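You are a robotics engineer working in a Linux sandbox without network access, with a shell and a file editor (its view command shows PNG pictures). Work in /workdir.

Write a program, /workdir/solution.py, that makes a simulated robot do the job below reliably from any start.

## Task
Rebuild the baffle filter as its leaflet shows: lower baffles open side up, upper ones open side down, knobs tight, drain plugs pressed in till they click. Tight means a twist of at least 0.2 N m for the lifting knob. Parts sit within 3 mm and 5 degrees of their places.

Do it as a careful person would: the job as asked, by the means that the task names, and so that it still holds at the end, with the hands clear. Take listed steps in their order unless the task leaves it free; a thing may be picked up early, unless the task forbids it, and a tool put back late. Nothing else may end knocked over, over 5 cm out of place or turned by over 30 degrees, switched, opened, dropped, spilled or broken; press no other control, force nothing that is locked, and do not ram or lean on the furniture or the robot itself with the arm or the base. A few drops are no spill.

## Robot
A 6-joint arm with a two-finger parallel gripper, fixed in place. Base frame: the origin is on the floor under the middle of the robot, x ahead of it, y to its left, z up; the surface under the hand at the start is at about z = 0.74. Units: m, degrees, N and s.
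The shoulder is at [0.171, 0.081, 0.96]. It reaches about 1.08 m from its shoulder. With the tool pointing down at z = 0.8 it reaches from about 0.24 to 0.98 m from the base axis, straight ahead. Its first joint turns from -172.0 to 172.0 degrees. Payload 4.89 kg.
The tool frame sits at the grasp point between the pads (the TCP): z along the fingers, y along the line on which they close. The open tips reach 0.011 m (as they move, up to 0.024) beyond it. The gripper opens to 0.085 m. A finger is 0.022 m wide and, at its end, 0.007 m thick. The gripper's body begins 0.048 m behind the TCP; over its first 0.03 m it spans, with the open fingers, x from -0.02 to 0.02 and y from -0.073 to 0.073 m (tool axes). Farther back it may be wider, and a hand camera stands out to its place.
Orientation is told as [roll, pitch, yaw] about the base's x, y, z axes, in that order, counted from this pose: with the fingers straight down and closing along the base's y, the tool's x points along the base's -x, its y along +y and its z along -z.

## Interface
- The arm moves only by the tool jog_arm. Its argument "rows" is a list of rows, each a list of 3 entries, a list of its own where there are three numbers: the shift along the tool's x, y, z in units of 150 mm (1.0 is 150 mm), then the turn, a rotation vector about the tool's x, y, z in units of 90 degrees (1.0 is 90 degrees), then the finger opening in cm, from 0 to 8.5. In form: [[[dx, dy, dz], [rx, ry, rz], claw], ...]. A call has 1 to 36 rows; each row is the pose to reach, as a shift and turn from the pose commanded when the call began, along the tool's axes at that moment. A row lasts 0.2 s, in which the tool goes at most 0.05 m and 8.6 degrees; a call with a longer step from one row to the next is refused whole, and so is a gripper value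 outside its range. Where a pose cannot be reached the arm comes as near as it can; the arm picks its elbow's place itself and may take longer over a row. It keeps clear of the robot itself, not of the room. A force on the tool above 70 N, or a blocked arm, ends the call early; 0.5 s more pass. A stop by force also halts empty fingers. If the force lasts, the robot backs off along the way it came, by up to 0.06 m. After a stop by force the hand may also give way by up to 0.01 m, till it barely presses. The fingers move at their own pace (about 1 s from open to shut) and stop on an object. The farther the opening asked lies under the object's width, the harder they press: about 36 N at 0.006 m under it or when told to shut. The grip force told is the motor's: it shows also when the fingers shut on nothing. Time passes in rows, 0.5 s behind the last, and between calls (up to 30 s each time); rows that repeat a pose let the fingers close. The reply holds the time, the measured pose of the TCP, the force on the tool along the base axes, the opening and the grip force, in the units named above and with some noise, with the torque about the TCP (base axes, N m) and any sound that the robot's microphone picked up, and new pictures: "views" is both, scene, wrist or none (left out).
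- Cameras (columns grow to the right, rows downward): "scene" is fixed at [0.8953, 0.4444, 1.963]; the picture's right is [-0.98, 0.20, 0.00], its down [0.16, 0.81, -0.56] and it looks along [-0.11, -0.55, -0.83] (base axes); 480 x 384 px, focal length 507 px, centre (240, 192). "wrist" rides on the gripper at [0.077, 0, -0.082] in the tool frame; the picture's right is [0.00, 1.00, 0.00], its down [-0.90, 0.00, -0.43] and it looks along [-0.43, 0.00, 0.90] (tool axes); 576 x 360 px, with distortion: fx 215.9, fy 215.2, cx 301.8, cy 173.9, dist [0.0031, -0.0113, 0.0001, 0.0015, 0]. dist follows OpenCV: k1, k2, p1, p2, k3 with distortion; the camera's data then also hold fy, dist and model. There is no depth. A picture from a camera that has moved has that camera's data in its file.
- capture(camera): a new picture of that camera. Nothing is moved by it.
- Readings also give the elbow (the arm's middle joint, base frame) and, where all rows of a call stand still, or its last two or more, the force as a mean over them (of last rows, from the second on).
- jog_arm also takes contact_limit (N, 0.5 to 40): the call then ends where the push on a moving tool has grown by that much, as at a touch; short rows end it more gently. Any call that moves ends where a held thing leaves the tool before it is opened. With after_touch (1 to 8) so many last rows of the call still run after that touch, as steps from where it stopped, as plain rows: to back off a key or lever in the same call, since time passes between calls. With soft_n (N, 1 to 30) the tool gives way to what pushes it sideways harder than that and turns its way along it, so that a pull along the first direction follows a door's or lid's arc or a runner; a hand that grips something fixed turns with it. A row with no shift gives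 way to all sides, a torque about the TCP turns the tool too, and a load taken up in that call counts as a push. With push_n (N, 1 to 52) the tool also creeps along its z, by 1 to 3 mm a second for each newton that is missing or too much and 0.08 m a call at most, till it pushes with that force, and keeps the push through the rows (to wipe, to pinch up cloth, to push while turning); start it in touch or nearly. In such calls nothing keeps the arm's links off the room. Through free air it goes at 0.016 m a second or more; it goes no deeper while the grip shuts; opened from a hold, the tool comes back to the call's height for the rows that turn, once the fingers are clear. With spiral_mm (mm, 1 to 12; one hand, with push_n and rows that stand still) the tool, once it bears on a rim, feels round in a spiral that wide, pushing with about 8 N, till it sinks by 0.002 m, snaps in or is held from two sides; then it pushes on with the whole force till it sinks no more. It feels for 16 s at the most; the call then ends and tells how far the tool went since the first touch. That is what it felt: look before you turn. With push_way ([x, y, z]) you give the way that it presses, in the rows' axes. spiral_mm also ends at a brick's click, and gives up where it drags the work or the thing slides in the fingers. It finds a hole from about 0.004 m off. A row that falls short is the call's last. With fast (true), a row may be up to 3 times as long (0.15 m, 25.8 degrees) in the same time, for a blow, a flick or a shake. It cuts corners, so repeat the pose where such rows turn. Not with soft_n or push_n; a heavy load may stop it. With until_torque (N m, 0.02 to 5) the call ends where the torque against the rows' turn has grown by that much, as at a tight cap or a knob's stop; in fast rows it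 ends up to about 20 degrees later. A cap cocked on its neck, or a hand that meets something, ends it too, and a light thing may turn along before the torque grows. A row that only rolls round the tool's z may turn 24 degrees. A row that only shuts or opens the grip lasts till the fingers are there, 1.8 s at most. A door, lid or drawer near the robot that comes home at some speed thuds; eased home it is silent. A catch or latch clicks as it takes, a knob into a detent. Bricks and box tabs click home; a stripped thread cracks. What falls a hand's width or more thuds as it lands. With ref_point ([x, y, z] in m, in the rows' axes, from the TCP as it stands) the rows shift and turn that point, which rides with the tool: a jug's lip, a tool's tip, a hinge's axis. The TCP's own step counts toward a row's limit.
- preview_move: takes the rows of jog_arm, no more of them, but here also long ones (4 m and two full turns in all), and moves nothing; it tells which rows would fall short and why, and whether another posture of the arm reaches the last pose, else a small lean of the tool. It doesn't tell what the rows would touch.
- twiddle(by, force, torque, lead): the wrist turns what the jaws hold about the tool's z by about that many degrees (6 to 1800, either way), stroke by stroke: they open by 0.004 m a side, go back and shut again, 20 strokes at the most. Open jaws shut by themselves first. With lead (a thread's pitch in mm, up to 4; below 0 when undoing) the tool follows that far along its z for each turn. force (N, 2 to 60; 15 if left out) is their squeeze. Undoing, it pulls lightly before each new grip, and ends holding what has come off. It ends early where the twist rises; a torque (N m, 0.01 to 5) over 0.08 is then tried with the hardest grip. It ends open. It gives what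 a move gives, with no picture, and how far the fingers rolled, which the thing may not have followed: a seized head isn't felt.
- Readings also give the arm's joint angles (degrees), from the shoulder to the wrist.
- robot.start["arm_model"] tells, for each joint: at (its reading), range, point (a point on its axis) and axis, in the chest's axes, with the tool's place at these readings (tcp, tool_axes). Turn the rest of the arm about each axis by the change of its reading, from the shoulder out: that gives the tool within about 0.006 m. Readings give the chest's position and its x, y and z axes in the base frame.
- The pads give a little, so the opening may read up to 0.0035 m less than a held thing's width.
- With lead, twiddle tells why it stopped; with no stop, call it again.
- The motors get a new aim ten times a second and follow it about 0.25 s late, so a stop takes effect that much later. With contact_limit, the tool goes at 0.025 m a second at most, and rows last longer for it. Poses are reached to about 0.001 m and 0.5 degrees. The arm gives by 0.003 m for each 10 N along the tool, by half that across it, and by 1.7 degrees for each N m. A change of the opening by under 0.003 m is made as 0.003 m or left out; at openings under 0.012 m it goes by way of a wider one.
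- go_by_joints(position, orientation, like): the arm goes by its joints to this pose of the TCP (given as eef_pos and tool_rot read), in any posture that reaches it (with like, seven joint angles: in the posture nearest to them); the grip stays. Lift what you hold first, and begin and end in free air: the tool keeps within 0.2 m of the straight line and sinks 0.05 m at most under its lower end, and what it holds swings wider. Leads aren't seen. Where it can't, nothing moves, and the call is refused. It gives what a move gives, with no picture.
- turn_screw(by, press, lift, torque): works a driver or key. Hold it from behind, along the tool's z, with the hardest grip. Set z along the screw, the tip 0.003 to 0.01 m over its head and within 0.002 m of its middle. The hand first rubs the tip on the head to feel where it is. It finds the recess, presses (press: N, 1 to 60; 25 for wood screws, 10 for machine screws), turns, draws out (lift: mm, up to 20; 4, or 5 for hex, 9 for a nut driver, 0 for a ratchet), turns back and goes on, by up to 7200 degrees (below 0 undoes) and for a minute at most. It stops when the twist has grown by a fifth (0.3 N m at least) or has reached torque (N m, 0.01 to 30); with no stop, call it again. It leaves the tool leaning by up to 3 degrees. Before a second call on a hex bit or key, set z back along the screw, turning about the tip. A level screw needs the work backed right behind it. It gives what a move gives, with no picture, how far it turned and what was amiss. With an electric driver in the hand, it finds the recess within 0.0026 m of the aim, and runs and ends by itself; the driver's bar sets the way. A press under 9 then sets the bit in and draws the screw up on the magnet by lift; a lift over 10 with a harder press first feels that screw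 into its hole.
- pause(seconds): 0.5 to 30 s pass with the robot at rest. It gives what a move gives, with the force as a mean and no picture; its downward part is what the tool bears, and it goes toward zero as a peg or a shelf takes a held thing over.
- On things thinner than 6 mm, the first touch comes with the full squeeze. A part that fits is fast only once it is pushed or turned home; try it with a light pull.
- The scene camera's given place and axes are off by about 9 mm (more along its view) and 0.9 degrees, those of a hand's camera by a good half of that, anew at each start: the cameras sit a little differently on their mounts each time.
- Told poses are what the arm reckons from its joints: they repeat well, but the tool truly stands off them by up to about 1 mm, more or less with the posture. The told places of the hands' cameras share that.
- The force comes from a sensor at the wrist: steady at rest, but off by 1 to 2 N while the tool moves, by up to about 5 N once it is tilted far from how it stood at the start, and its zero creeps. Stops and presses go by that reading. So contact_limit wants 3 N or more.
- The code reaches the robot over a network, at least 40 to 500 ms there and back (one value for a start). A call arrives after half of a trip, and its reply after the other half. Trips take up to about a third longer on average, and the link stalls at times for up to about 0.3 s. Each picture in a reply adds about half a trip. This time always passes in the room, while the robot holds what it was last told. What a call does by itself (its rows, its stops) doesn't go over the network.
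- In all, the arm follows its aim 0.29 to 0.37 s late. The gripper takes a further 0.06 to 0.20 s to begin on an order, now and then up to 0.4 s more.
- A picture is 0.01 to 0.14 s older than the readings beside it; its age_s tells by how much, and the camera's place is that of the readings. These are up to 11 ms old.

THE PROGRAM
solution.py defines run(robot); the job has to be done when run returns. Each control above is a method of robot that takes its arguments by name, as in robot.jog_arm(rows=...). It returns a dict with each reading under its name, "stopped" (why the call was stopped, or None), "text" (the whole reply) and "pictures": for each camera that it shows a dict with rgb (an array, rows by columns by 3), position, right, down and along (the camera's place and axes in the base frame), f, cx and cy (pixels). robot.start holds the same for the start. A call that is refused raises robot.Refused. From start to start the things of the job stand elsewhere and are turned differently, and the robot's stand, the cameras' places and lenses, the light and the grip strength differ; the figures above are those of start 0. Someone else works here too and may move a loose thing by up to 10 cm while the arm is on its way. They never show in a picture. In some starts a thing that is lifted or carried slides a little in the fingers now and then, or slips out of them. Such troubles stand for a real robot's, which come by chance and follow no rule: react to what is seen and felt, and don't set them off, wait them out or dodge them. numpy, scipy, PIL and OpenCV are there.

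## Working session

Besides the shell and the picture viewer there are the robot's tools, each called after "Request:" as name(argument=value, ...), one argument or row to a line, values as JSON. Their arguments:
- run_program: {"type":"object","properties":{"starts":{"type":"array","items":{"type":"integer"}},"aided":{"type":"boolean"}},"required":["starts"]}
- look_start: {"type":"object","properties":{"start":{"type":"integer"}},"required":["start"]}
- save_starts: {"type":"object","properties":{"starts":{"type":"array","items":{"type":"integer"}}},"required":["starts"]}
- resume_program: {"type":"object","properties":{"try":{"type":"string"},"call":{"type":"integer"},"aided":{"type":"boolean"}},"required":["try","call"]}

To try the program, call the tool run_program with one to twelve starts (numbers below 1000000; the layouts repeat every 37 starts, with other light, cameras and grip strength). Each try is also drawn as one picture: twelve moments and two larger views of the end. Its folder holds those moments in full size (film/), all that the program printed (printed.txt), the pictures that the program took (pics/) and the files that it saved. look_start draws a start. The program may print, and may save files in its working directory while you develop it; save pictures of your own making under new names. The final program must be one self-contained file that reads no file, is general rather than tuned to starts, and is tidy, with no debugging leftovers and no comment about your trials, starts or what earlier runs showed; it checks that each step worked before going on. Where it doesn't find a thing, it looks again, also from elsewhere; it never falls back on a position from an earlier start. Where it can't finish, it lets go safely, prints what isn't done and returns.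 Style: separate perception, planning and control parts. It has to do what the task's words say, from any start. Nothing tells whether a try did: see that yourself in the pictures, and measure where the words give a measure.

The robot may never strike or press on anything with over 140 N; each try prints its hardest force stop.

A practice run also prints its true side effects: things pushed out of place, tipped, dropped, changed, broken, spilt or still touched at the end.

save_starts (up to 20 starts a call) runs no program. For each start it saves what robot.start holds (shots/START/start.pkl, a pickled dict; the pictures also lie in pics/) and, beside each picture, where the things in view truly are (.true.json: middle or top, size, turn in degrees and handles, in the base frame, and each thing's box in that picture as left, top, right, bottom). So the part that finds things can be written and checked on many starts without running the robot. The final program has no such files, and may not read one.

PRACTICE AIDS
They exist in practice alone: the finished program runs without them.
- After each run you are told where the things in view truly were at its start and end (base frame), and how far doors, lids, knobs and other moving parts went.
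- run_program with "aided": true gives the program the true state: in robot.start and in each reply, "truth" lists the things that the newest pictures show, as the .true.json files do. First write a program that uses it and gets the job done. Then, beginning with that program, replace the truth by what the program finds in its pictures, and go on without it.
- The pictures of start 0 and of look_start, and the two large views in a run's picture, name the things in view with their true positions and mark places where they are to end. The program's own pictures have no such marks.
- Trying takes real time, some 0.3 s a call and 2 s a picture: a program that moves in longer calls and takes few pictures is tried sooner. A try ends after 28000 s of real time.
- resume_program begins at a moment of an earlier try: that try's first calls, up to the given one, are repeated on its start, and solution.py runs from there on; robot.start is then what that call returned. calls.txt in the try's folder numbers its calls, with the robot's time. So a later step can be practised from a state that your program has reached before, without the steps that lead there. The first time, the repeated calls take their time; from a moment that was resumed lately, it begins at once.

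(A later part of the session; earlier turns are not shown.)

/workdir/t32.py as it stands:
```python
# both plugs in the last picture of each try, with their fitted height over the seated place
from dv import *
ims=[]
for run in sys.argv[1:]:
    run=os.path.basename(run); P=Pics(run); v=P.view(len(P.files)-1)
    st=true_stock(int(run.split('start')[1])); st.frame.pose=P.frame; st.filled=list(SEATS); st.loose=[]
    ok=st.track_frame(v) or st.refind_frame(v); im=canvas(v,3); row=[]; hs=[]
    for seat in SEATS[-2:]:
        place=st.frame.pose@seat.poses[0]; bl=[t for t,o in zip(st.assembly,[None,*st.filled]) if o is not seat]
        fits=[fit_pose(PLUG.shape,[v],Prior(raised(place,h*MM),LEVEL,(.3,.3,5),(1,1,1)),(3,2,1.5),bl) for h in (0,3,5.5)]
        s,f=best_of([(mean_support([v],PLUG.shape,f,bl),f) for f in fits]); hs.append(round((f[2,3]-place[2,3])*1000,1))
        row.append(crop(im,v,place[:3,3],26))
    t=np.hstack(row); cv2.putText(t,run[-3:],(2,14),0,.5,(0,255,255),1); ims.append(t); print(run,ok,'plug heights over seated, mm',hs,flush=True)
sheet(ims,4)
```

Request:
run_program(
  starts=[357,358,359,360,361,362,363,364,365,366,367,368],
)

```text
start 357: the program ran to its end; ended at 723 s after 245 calls; force stops 0; side effects: none; picture: runs/050_start357/film.png
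truly, at the start (base frame, m): baffle middle [0.786, -0.071, 0.757], turned -62.0 degrees; baffle middle [0.806, -0.177, 0.757], turned -45.0 degrees; baffle middle [0.886, -0.185, 0.757], turned 146.0 degrees; baffle middle [0.891, -0.262, 0.757], turned -45.0 degrees; baffle middle [0.933, -0.304, 0.757], turned -45.0 degrees; baffle middle [1.058, -0.326, 0.755], turned -88.0 degrees; baffle middle [0.339, -0.559, 0.757], turned 135.0 degrees; baffle middle [0.382, -0.601, 0.757], turned 135.0 degrees; baffle middle [0.424, -0.643, 0.757], turned 135.0 degrees; baffle middle [0.467, -0.686, 0.757], turned 135.0 degrees; baffle middle [0.509, -0.728, 0.757], turned 135.0 degrees; keeper bar middle [0.727, -0.494, 0.755], turned 50.0 degrees; keeper bar middle [0.761, -0.556, 0.755], turned 45.0 degrees; lifting knob middle [0.612, -0.607, 0.763], turned -29.0 degrees; lifting knob middle [0.549, -0.832, 0.753], turned 69.0 degrees; drain plug middle [0.509, -0.878, 0.748], turned 28.0 degrees
truly, at the end (base frame, m): baffle middle [0.53, -0.487, 0.763], turned -135.0 degrees; baffle middle [0.562, -0.455, 0.763], turned 45.0 degrees; baffle middle [0.595, -0.422, 0.763], turned 45.0 degrees; baffle middle [0.628, -0.39, 0.763], turned -135.0 degrees; baffle middle [0.66, -0.356, 0.763], turned -135.0 degrees; baffle middle [0.692, -0.325, 0.763], turned -135.0 degrees; baffle middle [0.545, -0.471, 0.771], turned -135.0 degrees; baffle middle [0.579, -0.439, 0.771], turned -135.0 degrees; baffle middle [0.611, -0.406, 0.771], turned -135.0 degrees; baffle middle [0.644, -0.374, 0.771], turned -135.0 degrees; baffle middle [0.676, -0.341, 0.771], turned -135.0 degrees; keeper bar middle [0.55, -0.344, 0.783], turned -135.0 degrees; keeper bar middle [0.671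, -0.467, 0.783], turned 45.0 degrees; lifting knob middle [0.544, -0.339, 0.802], turned -53.0 degrees; lifting knob middle [0.677, -0.472, 0.802], turned 52.0 degrees; drain plug middle [0.507, -0.51, 0.774], turned -75.0 degrees
The filter is rebuilt.

start 358: the program ran to its end; ended at 767 s after 267 calls; force stops 0; side effects: none; picture: runs/050_start358/film.png
truly, at the start (base frame, m): baffle middle [0.491, 0.519, 0.755], turned 134.0 degrees; baffle middle [0.595, 0.395, 0.757], turned 0.0 degrees; baffle middle [0.655, 0.395, 0.757], turned 0.0 degrees; baffle middle [0.715, 0.395, 0.757], turned 0.0 degrees; baffle middle [0.788, 0.448, 0.757], turned -2.0 degrees; baffle middle [0.835, 0.395, 0.757], turned 0.0 degrees; baffle middle [0.535, -0.205, 0.757], turned 180.0 degrees; baffle middle [0.595, -0.205, 0.757], turned 180.0 degrees; baffle middle [0.655, -0.205, 0.757], turned 180.0 degrees; baffle middle [0.715, -0.205, 0.757], turned 180.0 degrees; baffle middle [0.775, -0.205, 0.757], turned 180.0 degrees; keeper bar middle [0.769, 0.095, 0.755], turned -90.0 degrees; keeper bar middle [0.834, 0.155, 0.755], turned -90.0 degrees; lifting knob middle [0.781, -0.08, 0.763], turned -89.0 degrees; lifting knob middle [0.831, -0.248, 0.764], turned -154.0 degrees; drain plug middle [0.842, -0.366, 0.748], turned -80.0 degrees
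truly, at the end (base frame, m): baffle middle [0.62, 0.027, 0.763], turned 90.0 degrees; baffle middle [0.621, -0.019, 0.763], turned -90.0 degrees; baffle middle [0.62, 0.073, 0.763], turned -90.0 degrees; baffle middle [0.62, 0.119, 0.763], turned -90.0 degrees; baffle middle [0.62, 0.165, 0.763], turned -90.0 degrees; baffle middle [0.619, 0.211, 0.763], turned -90.0 degrees; baffle middle [0.621, 0.003, 0.771], turned -90.0 degrees; baffle middle [0.621, 0.05, 0.771], turned -90.0 degrees; baffle middle [0.621, 0.096, 0.771], turned -90.0 degrees; baffle middle [0.62, 0.142, 0.771], turned -90.0 degrees; baffle middle [0.619, 0.188, 0.771], turned -90.0 degrees; keeper bar middle [0.534, 0.096, 0.783], turned -90.0 degrees; keeper bar middle [0.706, 0.096, 0.783], turned 90.0 degrees; lifting knob middle [0.526, 0.095, 0.802], turned -112.0 degrees; lifting knob middle [0.714, 0.096, 0.802], turned -175.0 degrees; drain plug middle [0.62, -0.052, 0.774], turned -45.0 degrees
lower baffle 6: the baffle cannot be seated as it is held
The filter is rebuilt.

start 359: the program ran to its end; ended at 704 s after 267 calls; force stops 0; side effects: none; picture: runs/050_start359/film.png
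truly, at the start (base frame, m): baffle middle [0.535, 0.395, 0.757], turned 0.0 degrees; baffle middle [0.595, 0.395, 0.757], turned 0.0 degrees; baffle middle [0.655, 0.395, 0.757], turned 0.0 degrees; baffle middle [0.715, 0.395, 0.757], turned 0.0 degrees; baffle middle [0.782, 0.335, 0.757], turned 3.0 degrees; baffle middle [0.88, 0.521, 0.753], turned 17.0 degrees; baffle middle [0.535, -0.205, 0.757], turned -180.0 degrees; baffle middle [0.595, -0.205, 0.757], turned -180.0 degrees; baffle middle [0.655, -0.205, 0.757], turned -180.0 degrees; baffle middle [0.715, -0.205, 0.757], turned -180.0 degrees; baffle middle [0.775, -0.205, 0.757], turned -180.0 degrees; keeper bar middle [0.763, 0.05, 0.755], turned 95.0 degrees; keeper bar middle [0.831, 0.095, 0.755], turned 90.0 degrees; lifting knob middle [0.833, -0.13, 0.763], turned -90.0 degrees; lifting knob middle [0.877, -0.219, 0.753], turned 31.0 degrees; drain plug middle [0.881, -0.167, 0.748], turned 110.0 degrees
truly, at the end (base frame, m): baffle middle [0.619, -0.02, 0.763], turned -90.0 degrees; baffle middle [0.619, 0.026, 0.763], turned -90.0 degrees; baffle middle [0.62, 0.073, 0.763], turned 90.0 degrees; baffle middle [0.62, 0.118, 0.763], turned -90.0 degrees; baffle middle [0.62, 0.164, 0.763], turned -90.0 degrees; baffle middle [0.62, 0.21, 0.763], turned 90.0 degrees; baffle middle [0.62, 0.003, 0.771], turned -90.0 degrees; baffle middle [0.62, 0.049, 0.771], turned -90.0 degrees; baffle middle [0.62, 0.095, 0.771], turned -90.0 degrees; baffle middle [0.62, 0.141, 0.771], turned -90.0 degrees; baffle middle [0.62, 0.187, 0.771], turned -90.0 degrees; keeper bar middle [0.533, 0.095, 0.783], turned -90.0 degrees; keeper bar middle [0.706, 0.095, 0.783], turned 90.0 degrees; lifting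 knob middle [0.525, 0.095, 0.802], turned -101.0 degrees; lifting knob middle [0.713, 0.095, 0.802], turned 16.0 degrees; drain plug middle [0.619, 0.242, 0.774], turned 104.0 degrees
lower baffle 6: the jaws missed the baffle
lower baffle 6: the fingers met something beside the baffle
lower baffle 6: the fingers met something beside the baffle
The filter is rebuilt.

start 360: the program ran to its end; ended at 756 s after 241 calls; force stops 0; side effects: none; picture: runs/050_start360/film.png
truly, at the start (base frame, m): baffle middle [0.714, -0.146, 0.757], turned -36.0 degrees; baffle middle [0.786, -0.194, 0.757], turned -52.0 degrees; baffle middle [0.813, -0.255, 0.757], turned -45.0 degrees; baffle middle [0.856, -0.297, 0.757], turned -45.0 degrees; baffle middle [0.898, -0.339, 0.757], turned -45.0 degrees; baffle middle [1.001, -0.361, 0.757], turned 104.0 degrees; baffle middle [0.304, -0.594, 0.757], turned 135.0 degrees; baffle middle [0.346, -0.636, 0.757], turned 135.0 degrees; baffle middle [0.389, -0.679, 0.757], turned 135.0 degrees; baffle middle [0.431, -0.721, 0.757], turned 135.0 degrees; baffle middle [0.474, -0.764, 0.757], turned 135.0 degrees; keeper bar middle [0.681, -0.547, 0.755], turned -135.0 degrees; keeper bar middle [0.726, -0.591, 0.755], turned 45.0 degrees; lifting knob middle [0.568, -0.752, 0.763], turned -135.0 degrees; lifting knob middle [0.342, -0.839, 0.753], turned -172.0 degrees; drain plug middle [0.551, -0.834, 0.748], turned -60.0 degrees
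truly, at the end (base frame, m): baffle middle [0.495, -0.523, 0.763], turned -135.0 degrees; baffle middle [0.527, -0.49, 0.763], turned -135.0 degrees; baffle middle [0.559, -0.459, 0.763], turned 45.0 degrees; baffle middle [0.592, -0.426, 0.763], turned -135.0 degrees; baffle middle [0.623, -0.392, 0.763], turned -135.0 degrees; baffle middle [0.656, -0.36, 0.763], turned 45.0 degrees; baffle middle [0.51, -0.507, 0.771], turned -135.0 degrees; baffle middle [0.543, -0.474, 0.771], turned -135.0 degrees; baffle middle [0.575, -0.442, 0.771], turned -135.0 degrees; baffle middle [0.608, -0.409, 0.771], turned -135.0 degrees; baffle middle [0.64, -0.377, 0.771], turned -135.0 degrees; keeper bar middle [0.514, -0.38, 0.783], turned -135.0 degrees; keeper bar middle [0.637, -0.502, 0.783], turned 45.0 degrees; lifting knob middle [0.642, -0.508, 0.802], turned -151.0 degrees; lifting knob middle [0.509, -0.375, 0.802], turned -172.0 degrees; drain plug middle [0.68, -0.337, 0.774], turned 75.0 degrees
lower baffle 3: the jaws missed the baffle
lower baffle 3: the baffle is not as it was seen
The filter is rebuilt.

start 361: the program ran to its end; ended at 695 s after 250 calls; force stops 0; side effects: none; picture: runs/050_start361/film.png
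truly, at the start (base frame, m): baffle middle [0.733, -0.048, 0.757], turned -78.0 degrees; baffle middle [0.735, -0.177, 0.757], turned -45.0 degrees; baffle middle [0.778, -0.219, 0.757], turned -45.0 degrees; baffle middle [0.82, -0.262, 0.757], turned -45.0 degrees; baffle middle [0.863, -0.304, 0.757], turned -45.0 degrees; baffle middle [0.905, -0.346, 0.757], turned -45.0 degrees; baffle middle [0.269, -0.559, 0.757], turned 135.0 degrees; baffle middle [0.311, -0.601, 0.757], turned 135.0 degrees; baffle middle [0.354, -0.643, 0.757], turned 135.0 degrees; baffle middle [0.396, -0.686, 0.757], turned 135.0 degrees; baffle middle [0.438, -0.728, 0.757], turned 135.0 degrees; keeper bar middle [0.646, -0.512, 0.755], turned -135.0 degrees; keeper bar middle [0.69, -0.556, 0.755], turned 45.0 degrees; lifting knob middle [0.55, -0.683, 0.763], turned -165.0 degrees; lifting knob middle [0.211, -0.76, 0.753], turned -124.0 degrees; drain plug middle [0.501, -0.858, 0.748], turned 152.0 degrees
truly, at the end (base frame, m): baffle middle [0.459, -0.487, 0.763], turned -135.0 degrees; baffle middle [0.491, -0.455, 0.763], turned -135.0 degrees; baffle middle [0.525, -0.423, 0.763], turned 45.0 degrees; baffle middle [0.557, -0.39, 0.763], turned -135.0 degrees; baffle middle [0.59, -0.357, 0.763], turned -135.0 degrees; baffle middle [0.621, -0.324, 0.763], turned -135.0 degrees; baffle middle [0.476, -0.471, 0.771], turned -135.0 degrees; baffle middle [0.507, -0.438, 0.771], turned -135.0 degrees; baffle middle [0.541, -0.406, 0.771], turned -135.0 degrees; baffle middle [0.573, -0.373, 0.771], turned -135.0 degrees; baffle middle [0.606, -0.34, 0.771], turned -135.0 degrees; keeper bar middle [0.479, -0.345, 0.783], turned -135.0 degrees; keeper bar middle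 [0.601, -0.467, 0.783], turned 45.0 degrees; lifting knob middle [0.474, -0.339, 0.802], turned 177.0 degrees; lifting knob middle [0.607, -0.472, 0.802], turned -103.0 degrees; drain plug middle [0.436, -0.51, 0.774], turned 122.0 degrees
The filter is rebuilt.

start 362: the program ran to its end; ended at 781 s after 252 calls; force stops 0; side effects: none; picture: runs/050_start362/film.png
truly, at the start (base frame, m): baffle middle [0.762, -0.004, 0.754], turned -55.0 degrees; baffle middle [0.815, -0.08, 0.757], turned -43.0 degrees; baffle middle [0.848, -0.149, 0.757], turned -45.0 degrees; baffle middle [0.891, -0.191, 0.757], turned -45.0 degrees; baffle middle [0.933, -0.234, 0.757], turned -45.0 degrees; baffle middle [1.056, -0.252, 0.756], turned 169.0 degrees; baffle middle [0.339, -0.488, 0.757], turned 135.0 degrees; baffle middle [0.382, -0.53, 0.757], turned 135.0 degrees; baffle middle [0.424, -0.573, 0.757], turned 135.0 degrees; baffle middle [0.467, -0.615, 0.757], turned 135.0 degrees; baffle middle [0.509, -0.658, 0.757], turned 135.0 degrees; keeper bar middle [0.685, -0.469, 0.755], turned 40.0 degrees; keeper bar middle [0.761, -0.485, 0.755], turned 45.0 degrees; lifting knob middle [0.603, -0.646, 0.763], turned -135.0 degrees; lifting knob middle [0.541, -0.736, 0.764], turned -166.0 degrees; drain plug middle [0.495, -0.848, 0.748], turned 103.0 degrees
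truly, at the end (base frame, m): baffle middle [0.529, -0.417, 0.763], turned 45.0 degrees; baffle middle [0.563, -0.384, 0.763], turned -135.0 degrees; baffle middle [0.595, -0.352, 0.763], turned -135.0 degrees; baffle middle [0.627, -0.319, 0.763], turned -135.0 degrees; baffle middle [0.66, -0.287, 0.763], turned -135.0 degrees; baffle middle [0.692, -0.255, 0.763], turned -135.0 degrees; baffle middle [0.546, -0.401, 0.771], turned 45.0 degrees; baffle middle [0.579, -0.369, 0.771], turned -135.0 degrees; baffle middle [0.612, -0.336, 0.771], turned -135.0 degrees; baffle middle [0.644, -0.304, 0.771], turned -135.0 degrees; baffle middle [0.675, -0.271, 0.771], turned -135.0 degrees; keeper bar middle [0.55, -0.275, 0.783], turned -135.0 degrees; keeper bar middle [0.672, -0.397, 0.783], turned 45.0 degrees; lifting knob middle [0.544, -0.269, 0.802], turned -151.0 degrees; lifting knob middle [0.677, -0.402, 0.802], turned -166.0 degrees; drain plug middle [0.507, -0.44, 0.774], turned 30.0 degrees
The filter is rebuilt.

start 363: the program ran to its end; ended at 620 s after 225 calls; force stops 0; side effects: none; picture: runs/050_start363/film.png
truly, at the start (base frame, m): baffle middle [0.707, -0.066, 0.755], turned -66.0 degrees; baffle middle [0.7, -0.212, 0.757], turned -45.0 degrees; baffle middle [0.742, -0.255, 0.757], turned -45.0 degrees; baffle middle [0.785, -0.297, 0.757], turned -45.0 degrees; baffle middle [0.827, -0.339, 0.757], turned -45.0 degrees; baffle middle [0.907, -0.378, 0.757], turned 109.0 degrees; baffle middle [0.233, -0.594, 0.757], turned 135.0 degrees; baffle middle [0.276, -0.636, 0.757], turned 135.0 degrees; baffle middle [0.318, -0.679, 0.757], turned 135.0 degrees; baffle middle [0.361, -0.721, 0.757],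 turned 135.0 degrees; baffle middle [0.403, -0.764, 0.757], turned 135.0 degrees; keeper bar middle [0.568, -0.598, 0.755], turned -141.0 degrees; keeper bar middle [0.655, -0.591, 0.755], turned 45.0 degrees; lifting knob middle [0.52, -0.742, 0.763], turned -85.0 degrees; lifting knob middle [0.412, -0.902, 0.753], turned 10.0 degrees; drain plug middle [0.283, -0.814, 0.758], turned 93.0 degrees
truly, at the end (base frame, m): baffle middle [0.423, -0.523, 0.763], turned -135.0 degrees; baffle middle [0.456, -0.49, 0.763], turned -135.0 degrees; baffle middle [0.488, -0.457, 0.763], turned -135.0 degrees; baffle middle [0.521, -0.425, 0.763], turned 45.0 degrees; baffle middle [0.554, -0.393, 0.763], turned -135.0 degrees; baffle middle [0.586, -0.36, 0.763], turned 45.0 degrees; baffle middle [0.44, -0.506, 0.771], turned -135.0 degrees; baffle middle [0.472, -0.474, 0.771], turned -135.0 degrees; baffle middle [0.505, -0.442, 0.771], turned -135.0 degrees; baffle middle [0.537, -0.409, 0.771], turned -135.0 degrees; baffle middle [0.57, -0.377, 0.771], turned -135.0 degrees; keeper bar middle [0.443, -0.38, 0.783], turned -135.0 degrees; keeper bar middle [0.566, -0.503, 0.783], turned 45.0 degrees; lifting knob middle [0.438, -0.374, 0.802], turned -110.0 degrees; lifting knob middle [0.571, -0.508, 0.802], turned 9.0 degrees; drain plug middle [0.4, -0.545, 0.774], turned 74.0 degrees
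The filter is rebuilt.

start 364: the program ran to its end; ended at 716 s after 249 calls; force stops 0; side effects: none; picture: runs/050_start364/film.png
truly, at the start (base frame, m): baffle middle [0.5, 0.429, 0.756], turned 8.0 degrees; baffle middle [0.595, 0.395, 0.757], turned 0.0 degrees; baffle middle [0.655, 0.395, 0.757], turned 0.0 degrees; baffle middle [0.715, 0.395, 0.757], turned 0.0 degrees; baffle middle [0.775, 0.395, 0.757], turned 0.0 degrees; baffle middle [0.825, 0.327, 0.757], turned 0.0 degrees; baffle middle [0.535, -0.205, 0.757], turned 180.0 degrees; baffle middle [0.595, -0.205, 0.757], turned 180.0 degrees; baffle middle [0.655, -0.205, 0.757], turned 180.0 degrees; baffle middle [0.715, -0.205, 0.757], turned 180.0 degrees; baffle middle [0.775, -0.205, 0.757], turned 180.0 degrees; keeper bar middle [0.769, 0.095, 0.755], turned -90.0 degrees; keeper bar middle [0.831, 0.095, 0.755], turned 90.0 degrees; lifting knob middle [0.841, -0.086, 0.763], turned -62.0 degrees; lifting knob middle [0.836, -0.161, 0.763], turned -80.0 degrees; drain plug middle [0.733, -0.335, 0.758], turned 158.0 degrees
truly, at the end (base frame, m): baffle middle [0.617, -0.02, 0.763], turned -90.0 degrees; baffle middle [0.617, 0.026, 0.763], turned -90.0 degrees; baffle middle [0.618, 0.072, 0.763], turned 89.0 degrees; baffle middle [0.618, 0.118, 0.763], turned -90.0 degrees; baffle middle [0.618, 0.164, 0.763], turned -90.0 degrees; baffle middle [0.618, 0.21, 0.763], turned -91.0 degrees; baffle middle [0.616, 0.003, 0.771], turned -90.0 degrees; baffle middle [0.617, 0.048, 0.771], turned -90.0 degrees; baffle middle [0.617, 0.095, 0.771], turned -90.0 degrees; baffle middle [0.618, 0.141, 0.771], turned -90.0 degrees; baffle middle [0.618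, 0.187, 0.771], turned -90.0 degrees; keeper bar middle [0.531, 0.095, 0.783], turned -90.0 degrees; keeper bar middle [0.703, 0.094, 0.783], turned 90.0 degrees; lifting knob middle [0.523, 0.095, 0.802], turned -77.0 degrees; lifting knob middle [0.711, 0.094, 0.802], turned -92.0 degrees; drain plug middle [0.618, 0.242, 0.774], turned -105.0 degrees
lower baffle 1: stopped in row 5: the held thing left the tool; the commanded pose is now the measured one
lower baffle 4: stopped in row 5: the held thing left the tool; the commanded pose is now the measured one
The filter is rebuilt.

start 365: the program ran to its end; ended at 663 s after 237 calls; force stops 0; side effects: none; picture: runs/050_start365/film.png
truly, at the start (base frame, m): baffle middle [0.677, -0.136, 0.757], turned -63.0 degrees; baffle middle [0.7, -0.212, 0.757], turned -45.0 degrees; baffle middle [0.742, -0.255, 0.757], turned -45.0 degrees; baffle middle [0.785, -0.297, 0.757], turned -45.0 degrees; baffle middle [0.827, -0.339, 0.757], turned -45.0 degrees; baffle middle [0.907, -0.359, 0.757], turned -29.0 degrees; baffle middle [0.233, -0.594, 0.757], turned 135.0 degrees; baffle middle [0.276, -0.636, 0.757], turned 135.0 degrees; baffle middle [0.318, -0.679, 0.757], turned 135.0 degrees; baffle middle [0.361, -0.721, 0.757], turned 135.0 degrees; baffle middle [0.403, -0.764, 0.757], turned 135.0 degrees; keeper bar middle [0.638, -0.527, 0.755], turned -134.0 degrees; keeper bar middle [0.655, -0.591, 0.755], turned 45.0 degrees; lifting knob middle [0.525, -0.714, 0.763], turned -115.0 degrees; lifting knob middle [0.523, -0.876, 0.753], turned 150.0 degrees; drain plug middle [0.175, -0.719, 0.758], turned 89.0 degrees
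truly, at the end (base frame, m): baffle middle [0.423, -0.522, 0.763], turned -135.0 degrees; baffle middle [0.456, -0.49, 0.763], turned -135.0 degrees; baffle middle [0.489, -0.458, 0.763], turned -135.0 degrees; baffle middle [0.522, -0.426, 0.763], turned 45.0 degrees; baffle middle [0.554, -0.393, 0.763], turned -135.0 degrees; baffle middle [0.586, -0.361, 0.763], turned -135.0 degrees; baffle middle [0.44, -0.506, 0.771], turned -135.0 degrees; baffle middle [0.473, -0.474, 0.771], turned -135.0 degrees; baffle middle [0.506, -0.442, 0.771], turned -135.0 degrees; baffle middle [0.538, -0.409, 0.771], turned -135.0 degrees; baffle middle [0.57, -0.377, 0.771], turned -135.0 degrees; keeper bar middle [0.444, -0.381, 0.783], turned -135.0 degrees; keeper bar middle [0.565, -0.503, 0.783], turned 45.0 degrees; lifting knob middle [0.438, -0.375, 0.802], turned -138.0 degrees; lifting knob middle [0.571, -0.508, 0.802], turned 162.0 degrees; drain plug middle [0.609, -0.337, 0.774], turned 163.0 degrees
The filter is rebuilt.

start 366: the program ran to its end; ended at 794 s after 269 calls; force stops 0; side effects: none; picture: runs/050_start366/film.png
truly, at the start (base frame, m): baffle middle [0.489, 0.404, 0.755], turned -44.0 degrees; baffle middle [0.595, 0.345, 0.757], turned 0.0 degrees; baffle middle [0.655, 0.307, 0.757], turned 1.0 degrees; baffle middle [0.715, 0.345, 0.757], turned 0.0 degrees; baffle middle [0.775, 0.345, 0.757], turned 0.0 degrees; baffle middle [0.835, 0.345, 0.757], turned 0.0 degrees; baffle middle [0.535, -0.255, 0.757], turned -180.0 degrees; baffle middle [0.595, -0.255, 0.757], turned -180.0 degrees; baffle middle [0.655, -0.255, 0.757], turned -180.0 degrees; baffle middle [0.715, -0.255, 0.757], turned -180.0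 degrees; baffle middle [0.775, -0.255, 0.757], turned -180.0 degrees; keeper bar middle [0.769, 0.045, 0.755], turned -90.0 degrees; keeper bar middle [0.831, 0.045, 0.755], turned 90.0 degrees; lifting knob middle [0.804, -0.111, 0.763], turned 93.0 degrees; lifting knob middle [0.703, -0.378, 0.763], turned 78.0 degrees; drain plug middle [0.775, -0.428, 0.748], turned 59.0 degrees
truly, at the end (base frame, m): baffle middle [0.619, -0.07, 0.763], turned -90.0 degrees; baffle middle [0.619, -0.023, 0.763], turned -90.0 degrees; baffle middle [0.619, 0.022, 0.763], turned -90.0 degrees; baffle middle [0.619, 0.067, 0.763], turned 90.0 degrees; baffle middle [0.619, 0.114, 0.763], turned -90.0 degrees; baffle middle [0.619, 0.16, 0.763], turned -90.0 degrees; baffle middle [0.619, -0.047, 0.771], turned -90.0 degrees; baffle middle [0.619, -0.001, 0.771], turned -90.0 degrees; baffle middle [0.619, 0.045, 0.771], turned -90.0 degrees; baffle middle [0.619, 0.09, 0.771], turned -90.0 degrees; baffle middle [0.619, 0.136, 0.771], turned -90.0 degrees; keeper bar middle [0.532, 0.044, 0.783], turned -90.0 degrees; keeper bar middle [0.705, 0.045, 0.783], turned 90.0 degrees; lifting knob middle [0.712, 0.045, 0.802], turned 74.0 degrees; lifting knob middle [0.524, 0.045, 0.802], turned 43.0 degrees; drain plug middle [0.619, -0.102, 0.774], turned 91.0 degrees
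lower baffle 5: stopped in row 10: the held thing left the tool; the commanded pose is now the measured one
lower baffle 5: the jaws missed the baffle
lower baffle 6: stopped in row 5: the held thing left the tool; the commanded pose is now the measured one
lower baffle 6: the jaws missed the baffle
The filter is rebuilt.

start 367: the program ran to its end; ended at 694 s after 247 calls; force stops 0; side effects: none; picture: runs/050_start367/film.png
truly, at the start (base frame, m): baffle middle [0.728, -0.17, 0.757], turned -45.0 degrees; baffle middle [0.771, -0.212, 0.757], turned -45.0 degrees; baffle middle [0.813, -0.255, 0.757], turned -45.0 degrees; baffle middle [0.864, -0.277, 0.757], turned -39.0 degrees; baffle middle [0.898, -0.34, 0.757], turned -45.0 degrees; baffle middle [1.027, -0.335, 0.757], turned -63.0 degrees; baffle middle [0.304, -0.594, 0.757], turned 135.0 degrees; baffle middle [0.346, -0.636, 0.757], turned 135.0 degrees; baffle middle [0.389, -0.679, 0.757], turned 135.0 degrees; baffle middle [0.431, -0.721, 0.757], turned 135.0 degrees; baffle middle [0.474, -0.764, 0.757], turned 135.0 degrees; keeper bar middle [0.681, -0.547, 0.755], turned -135.0 degrees; keeper bar middle [0.726, -0.591, 0.755], turned 45.0 degrees; lifting knob middle [0.614, -0.712, 0.763], turned 108.0 degrees; lifting knob middle [0.408, -0.879, 0.763], turned 100.0 degrees; drain plug middle [0.353, -0.801, 0.758], turned 74.0 degrees
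truly, at the end (base frame, m): baffle middle [0.494, -0.522, 0.763], turned -135.0 degrees; baffle middle [0.526, -0.491, 0.763], turned -135.0 degrees; baffle middle [0.56, -0.458, 0.763], turned 45.0 degrees; baffle middle [0.592, -0.425, 0.763], turned -135.0 degrees; baffle middle [0.625, -0.393, 0.763], turned -135.0 degrees; baffle middle [0.656, -0.359, 0.763], turned -135.0 degrees; baffle middle [0.511, -0.506, 0.771], turned -135.0 degrees; baffle middle [0.543, -0.474, 0.771], turned -135.0 degrees; baffle middle [0.576, -0.441, 0.771], turned -135.0 degrees; baffle middle [0.608, -0.409, 0.771], turned -135.0 degrees; baffle middle [0.641, -0.376, 0.771], turned -135.0 degrees; keeper bar middle [0.515, -0.38, 0.783], turned -135.0 degrees; keeper bar middle [0.636, -0.502, 0.783], turned 45.0 degrees; lifting knob middle [0.509, -0.375, 0.802], turned 86.0 degrees; lifting knob middle [0.642, -0.508, 0.802], turned 101.0 degrees; drain plug middle [0.471, -0.545, 0.774], turned 74.0 degrees
upper baffle 2: the fingers met something beside the baffle
upper baffle 2: the baffle is not as it was seen
The filter is rebuilt.

start 368: the program ran to its end; ended at 696 s after 248 calls; force stops 0; side effects: none; picture: runs/050_start368/film.png
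truly, at the start (base frame, m): baffle middle [0.466, 0.475, 0.757], turned 26.0 degrees; baffle middle [0.545, 0.395, 0.757], turned 0.0 degrees; baffle middle [0.605, 0.395, 0.757], turned 0.0 degrees; baffle middle [0.665, 0.395, 0.757], turned 0.0 degrees; baffle middle [0.725, 0.395, 0.757], turned 0.0 degrees; baffle middle [0.808, 0.461, 0.757], turned 28.0 degrees; baffle middle [0.485, -0.205, 0.757], turned 180.0 degrees; baffle middle [0.545, -0.205, 0.757], turned 180.0 degrees; baffle middle [0.605, -0.205, 0.757], turned 180.0 degrees; baffle middle [0.665, -0.205, 0.757], turned 180.0 degrees; baffle middle [0.725, -0.205, 0.757], turned 180.0 degrees; keeper bar middle [0.719, 0.095, 0.755], turned -90.0 degrees; keeper bar middle [0.781, 0.095, 0.755], turned 90.0 degrees; lifting knob middle [0.753, -0.082, 0.763], turned 126.0 degrees; lifting knob middle [0.83, -0.183, 0.753], turned -132.0 degrees; drain plug middle [0.618, -0.32, 0.758], turned -27.0 degrees
truly, at the end (base frame, m): baffle middle [0.57, -0.02, 0.763], turned -90.0 degrees; baffle middle [0.57, 0.026, 0.763], turned -90.0 degrees; baffle middle [0.569, 0.072, 0.763], turned -90.0 degrees; baffle middle [0.569, 0.118, 0.763], turned -90.0 degrees; baffle middle [0.57, 0.164, 0.763], turned -90.0 degrees; baffle middle [0.57, 0.209, 0.763], turned 90.0 degrees; baffle middle [0.57, 0.003, 0.771], turned -90.0 degrees; baffle middle [0.569, 0.049, 0.771], turned -90.0 degrees; baffle middle [0.57, 0.095, 0.771], turned -90.0 degrees; baffle middle [0.569, 0.14, 0.771], turned -90.0 degrees; baffle middle [0.569, 0.187, 0.771], turned -90.0 degrees; keeper bar middle [0.484, 0.095, 0.783], turned -90.0 degrees; keeper bar middle [0.656, 0.095, 0.783], turned 90.0 degrees;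 lifting knob middle [0.475, 0.095, 0.802], turned 100.0 degrees; lifting knob middle [0.663, 0.095, 0.802], turned -137.0 degrees; drain plug middle [0.569, 0.242, 0.774], turned 106.0 degrees
upper baffle 2: the jaws missed the baffle
upper baffle 2: the baffle is not as it was seen
The filter is rebuilt.
```

Request:
run_program(
  starts=[369],
)

```text
start 369: the program ran to its end; ended at 680 s after 245 calls; force stops 0; side effects: none; picture: runs/051_start369/film.png
truly, at the start (base frame, m): baffle middle [0.516, 0.35, 0.757], turned 17.0 degrees; baffle middle [0.595, 0.345, 0.757], turned 0.0 degrees; baffle middle [0.655, 0.345, 0.757], turned 0.0 degrees; baffle middle [0.715, 0.345, 0.757], turned 0.0 degrees; baffle middle [0.775, 0.345, 0.757], turned 0.0 degrees; baffle middle [0.835, 0.345, 0.757], turned 0.0 degrees; baffle middle [0.535, -0.255, 0.757], turned -180.0 degrees; baffle middle [0.595, -0.255, 0.757], turned -180.0 degrees; baffle middle [0.655, -0.255, 0.757], turned -180.0 degrees; baffle middle [0.715, -0.255, 0.757], turned -180.0 degrees; baffle middle [0.775, -0.255, 0.757], turned -180.0 degrees; keeper bar middle [0.769, 0.045, 0.755], turned -90.0 degrees; keeper bar middle [0.831, 0.045, 0.755], turned 90.0 degrees; lifting knob middle [0.833, -0.14, 0.763], turned -9.0 degrees; lifting knob middle [0.854, -0.355, 0.763], turned 136.0 degrees; filter frame middle [0.619, 0.045, 0.775], turned -90.0 degrees
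truly, at the end (base frame, m): baffle middle [0.62, -0.07, 0.763], turned -90.0 degrees; baffle middle [0.62, -0.023, 0.763], turned -90.0 degrees; baffle middle [0.62, 0.022, 0.763], turned -90.0 degrees; baffle middle [0.619, 0.069, 0.763], turned -90.0 degrees; baffle middle [0.62, 0.114, 0.763], turned -90.0 degrees; baffle middle [0.619, 0.16, 0.763], turned -90.0 degrees; baffle middle [0.62, -0.047, 0.771], turned -90.0 degrees; baffle middle [0.619, -0.001, 0.771], turned -90.0 degrees; baffle middle [0.62, 0.045, 0.771], turned -90.0 degrees; baffle middle [0.62, 0.091, 0.771], turned -90.0 degrees; baffle middle [0.62, 0.137, 0.771], turned -90.0 degrees; keeper bar middle [0.533, 0.045, 0.783], turned -90.0 degrees; keeper bar middle [0.705, 0.046, 0.783], turned 90.0 degrees; lifting knob middle [0.525, 0.045, 0.802], turned -25.0 degrees; lifting knob middle [0.713, 0.045, 0.802], turned 139.0 degrees; drain plug middle [0.619, -0.102, 0.774], turned 115.0 degrees
upper baffle 2: the jaws missed the baffle
upper baffle 2: the baffle is not as it was seen
The filter is rebuilt.
```

```bash
cd /workdir; export OMP_NUM_THREADS=1 OPENBLAS_NUM_THREADS=1; md5sum solution.py final_v4.py runs/0{48,49,50,51}_*/solution.py | cut -d' ' -f1 | sort | uniq -c
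python3 t32.py runs/049_* runs/050_* runs/051_* | sed 's/np.float64//g'
R="runs/048_* runs/049_* runs/050_* runs/051_*"
for pat in "left the tool" "jaws missed" "fingers met" "cannot be seated" "The filter is rebuilt" "Not done"; do n=$(for r in $R; do cat $r/printed.txt; done | grep -c "$pat"); t=$(for r in $R; do grep -l "$pat" $r/printed.txt; done | wc -l); echo "$pat: $n times in $t tries"; done
grep -nE "open\(|pickle|truth|import os|TODO|debug" solution.py; wc -l solution.py
```

```text
     39 15c4d60b537edf888462f696e4e7ce38
049_start345 True plug heights over seated, mm [(1.9), (1.2)]
049_start346 True plug heights over seated, mm [(2.2), (1.8)]
049_start347 True plug heights over seated, mm [(1.8), (-0.5)]
049_start348 True plug heights over seated, mm [(0.4), (0.1)]
049_start349 True plug heights over seated, mm [(2.1), (0.6)]
049_start350 True plug heights over seated, mm [(0.5), (-0.1)]
049_start351 True plug heights over seated, mm [(0.0), (0.2)]
049_start352 True plug heights over seated, mm [(0.4), (0.6)]
049_start353 True plug heights over seated, mm [(2.4), (-0.7)]
049_start354 True plug heights over seated, mm [(1.0), (0.7)]
049_start355 True plug heights over seated, mm [(0.5), (0.6)]
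049_start356 True plug heights over seated, mm [(0.6), (0.4)]
050_start357 True plug heights over seated, mm [(-0.0), (-0.0)]
050_start358 True plug heights over seated, mm [(0.3), (0.2)]
050_start359 True plug heights over seated, mm [(2.2), (-0.0)]
left the tool: 17 times in 9 tries
jaws missed: 11 times in 10 tries
fingers met: 5 times in 4 tries
cannot be seated: 3 times in 3 tries
The filter is rebuilt: 37 times in 37 tries
Not done: 0 times in 0 tries
2312 solution.pyTraceback (most recent call last):
  File "/workdir/t32.py", line 7, in <module>
    ok=st.track_frame(v) or st.refind_frame(v); im=canvas(v,3); row=[]; hs=[]
       ~~~~~~~~~~~~~~^^^
  File "/workdir/prog.py", line 1061, in track_frame
    blockers = [*self.assembly[1:], *held]
                 ^^^^^^^^^^^^^
  File "/workdir/prog.py", line 1035, in assembly
    return [self.frame] + [Thing(seat.kind.shape, self.frame.pose @ seat.poses[0]) for seat in self.filled]
                                                  ~~~~~~~~~~~~~~~~^~~~~~~~~~~~~~~
ValueError: matmul: Input operand 0 does not have enough dimensions (has 0, gufunc core with signature (n?,k),(k,m?)->(n?,m?) requires 1)
```

View /workdir/v/a.png

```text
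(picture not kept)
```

```bash
cd /workdir; export OMP_NUM_THREADS=1 OPENBLAS_NUM_THREADS=1; sed -i 's/P=Pics(run); v=/P=next(p for p in (Pics(run,f) for f in ((0,1,2,3),(1,2,3),(3,4,5,6),(4,5,6))) if p.frame is not None); v=/; s/sheet(ims,4)/sheet(ims,5)/' t32.py; python3 t32.py runs/049_* runs/050_* runs/051_* | sed 's/np.float64//g' | tail -10
```

```text
050_start360 True plug heights over seated, mm [(0.6), (0.9)]
050_start361 True plug heights over seated, mm [(-1.2), (-0.6)]
050_start362 True plug heights over seated, mm [(-0.0), (0.4)]
050_start363 True plug heights over seated, mm [(1.4), (-0.3)]
050_start364 True plug heights over seated, mm [(0.2), (-0.5)]
050_start365 True plug heights over seated, mm [(0.4), (-0.0)]
050_start366 True plug heights over seated, mm [(0.0), (0.5)]
050_start367 True plug heights over seated, mm [(1.8), (0.4)]
050_start368 True plug heights over seated, mm [(2.9), (3.2)]
051_start369 True plug heights over seated, mm [(1.2), (-0.6)]
```

View /workdir/v/a.png

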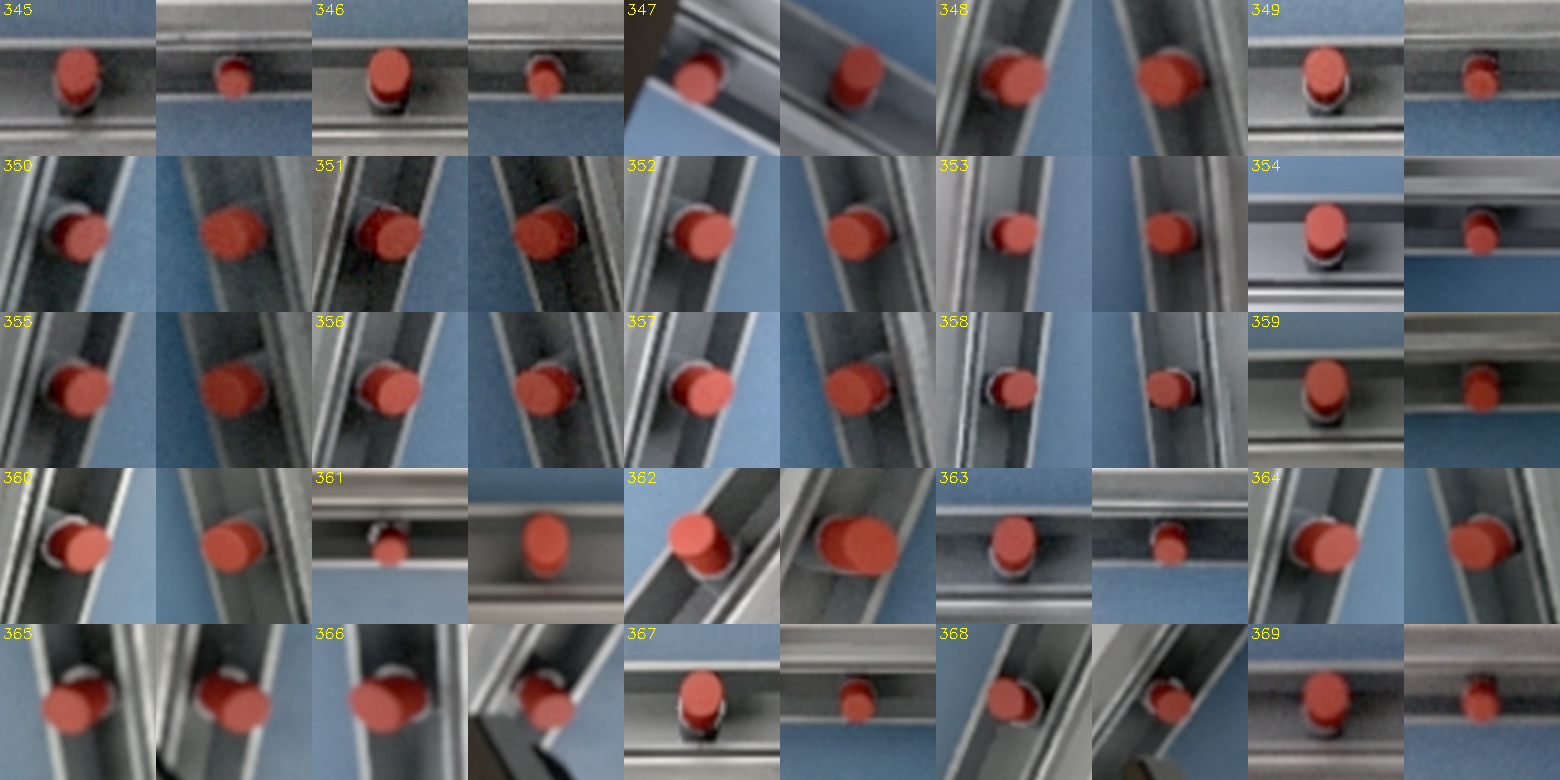

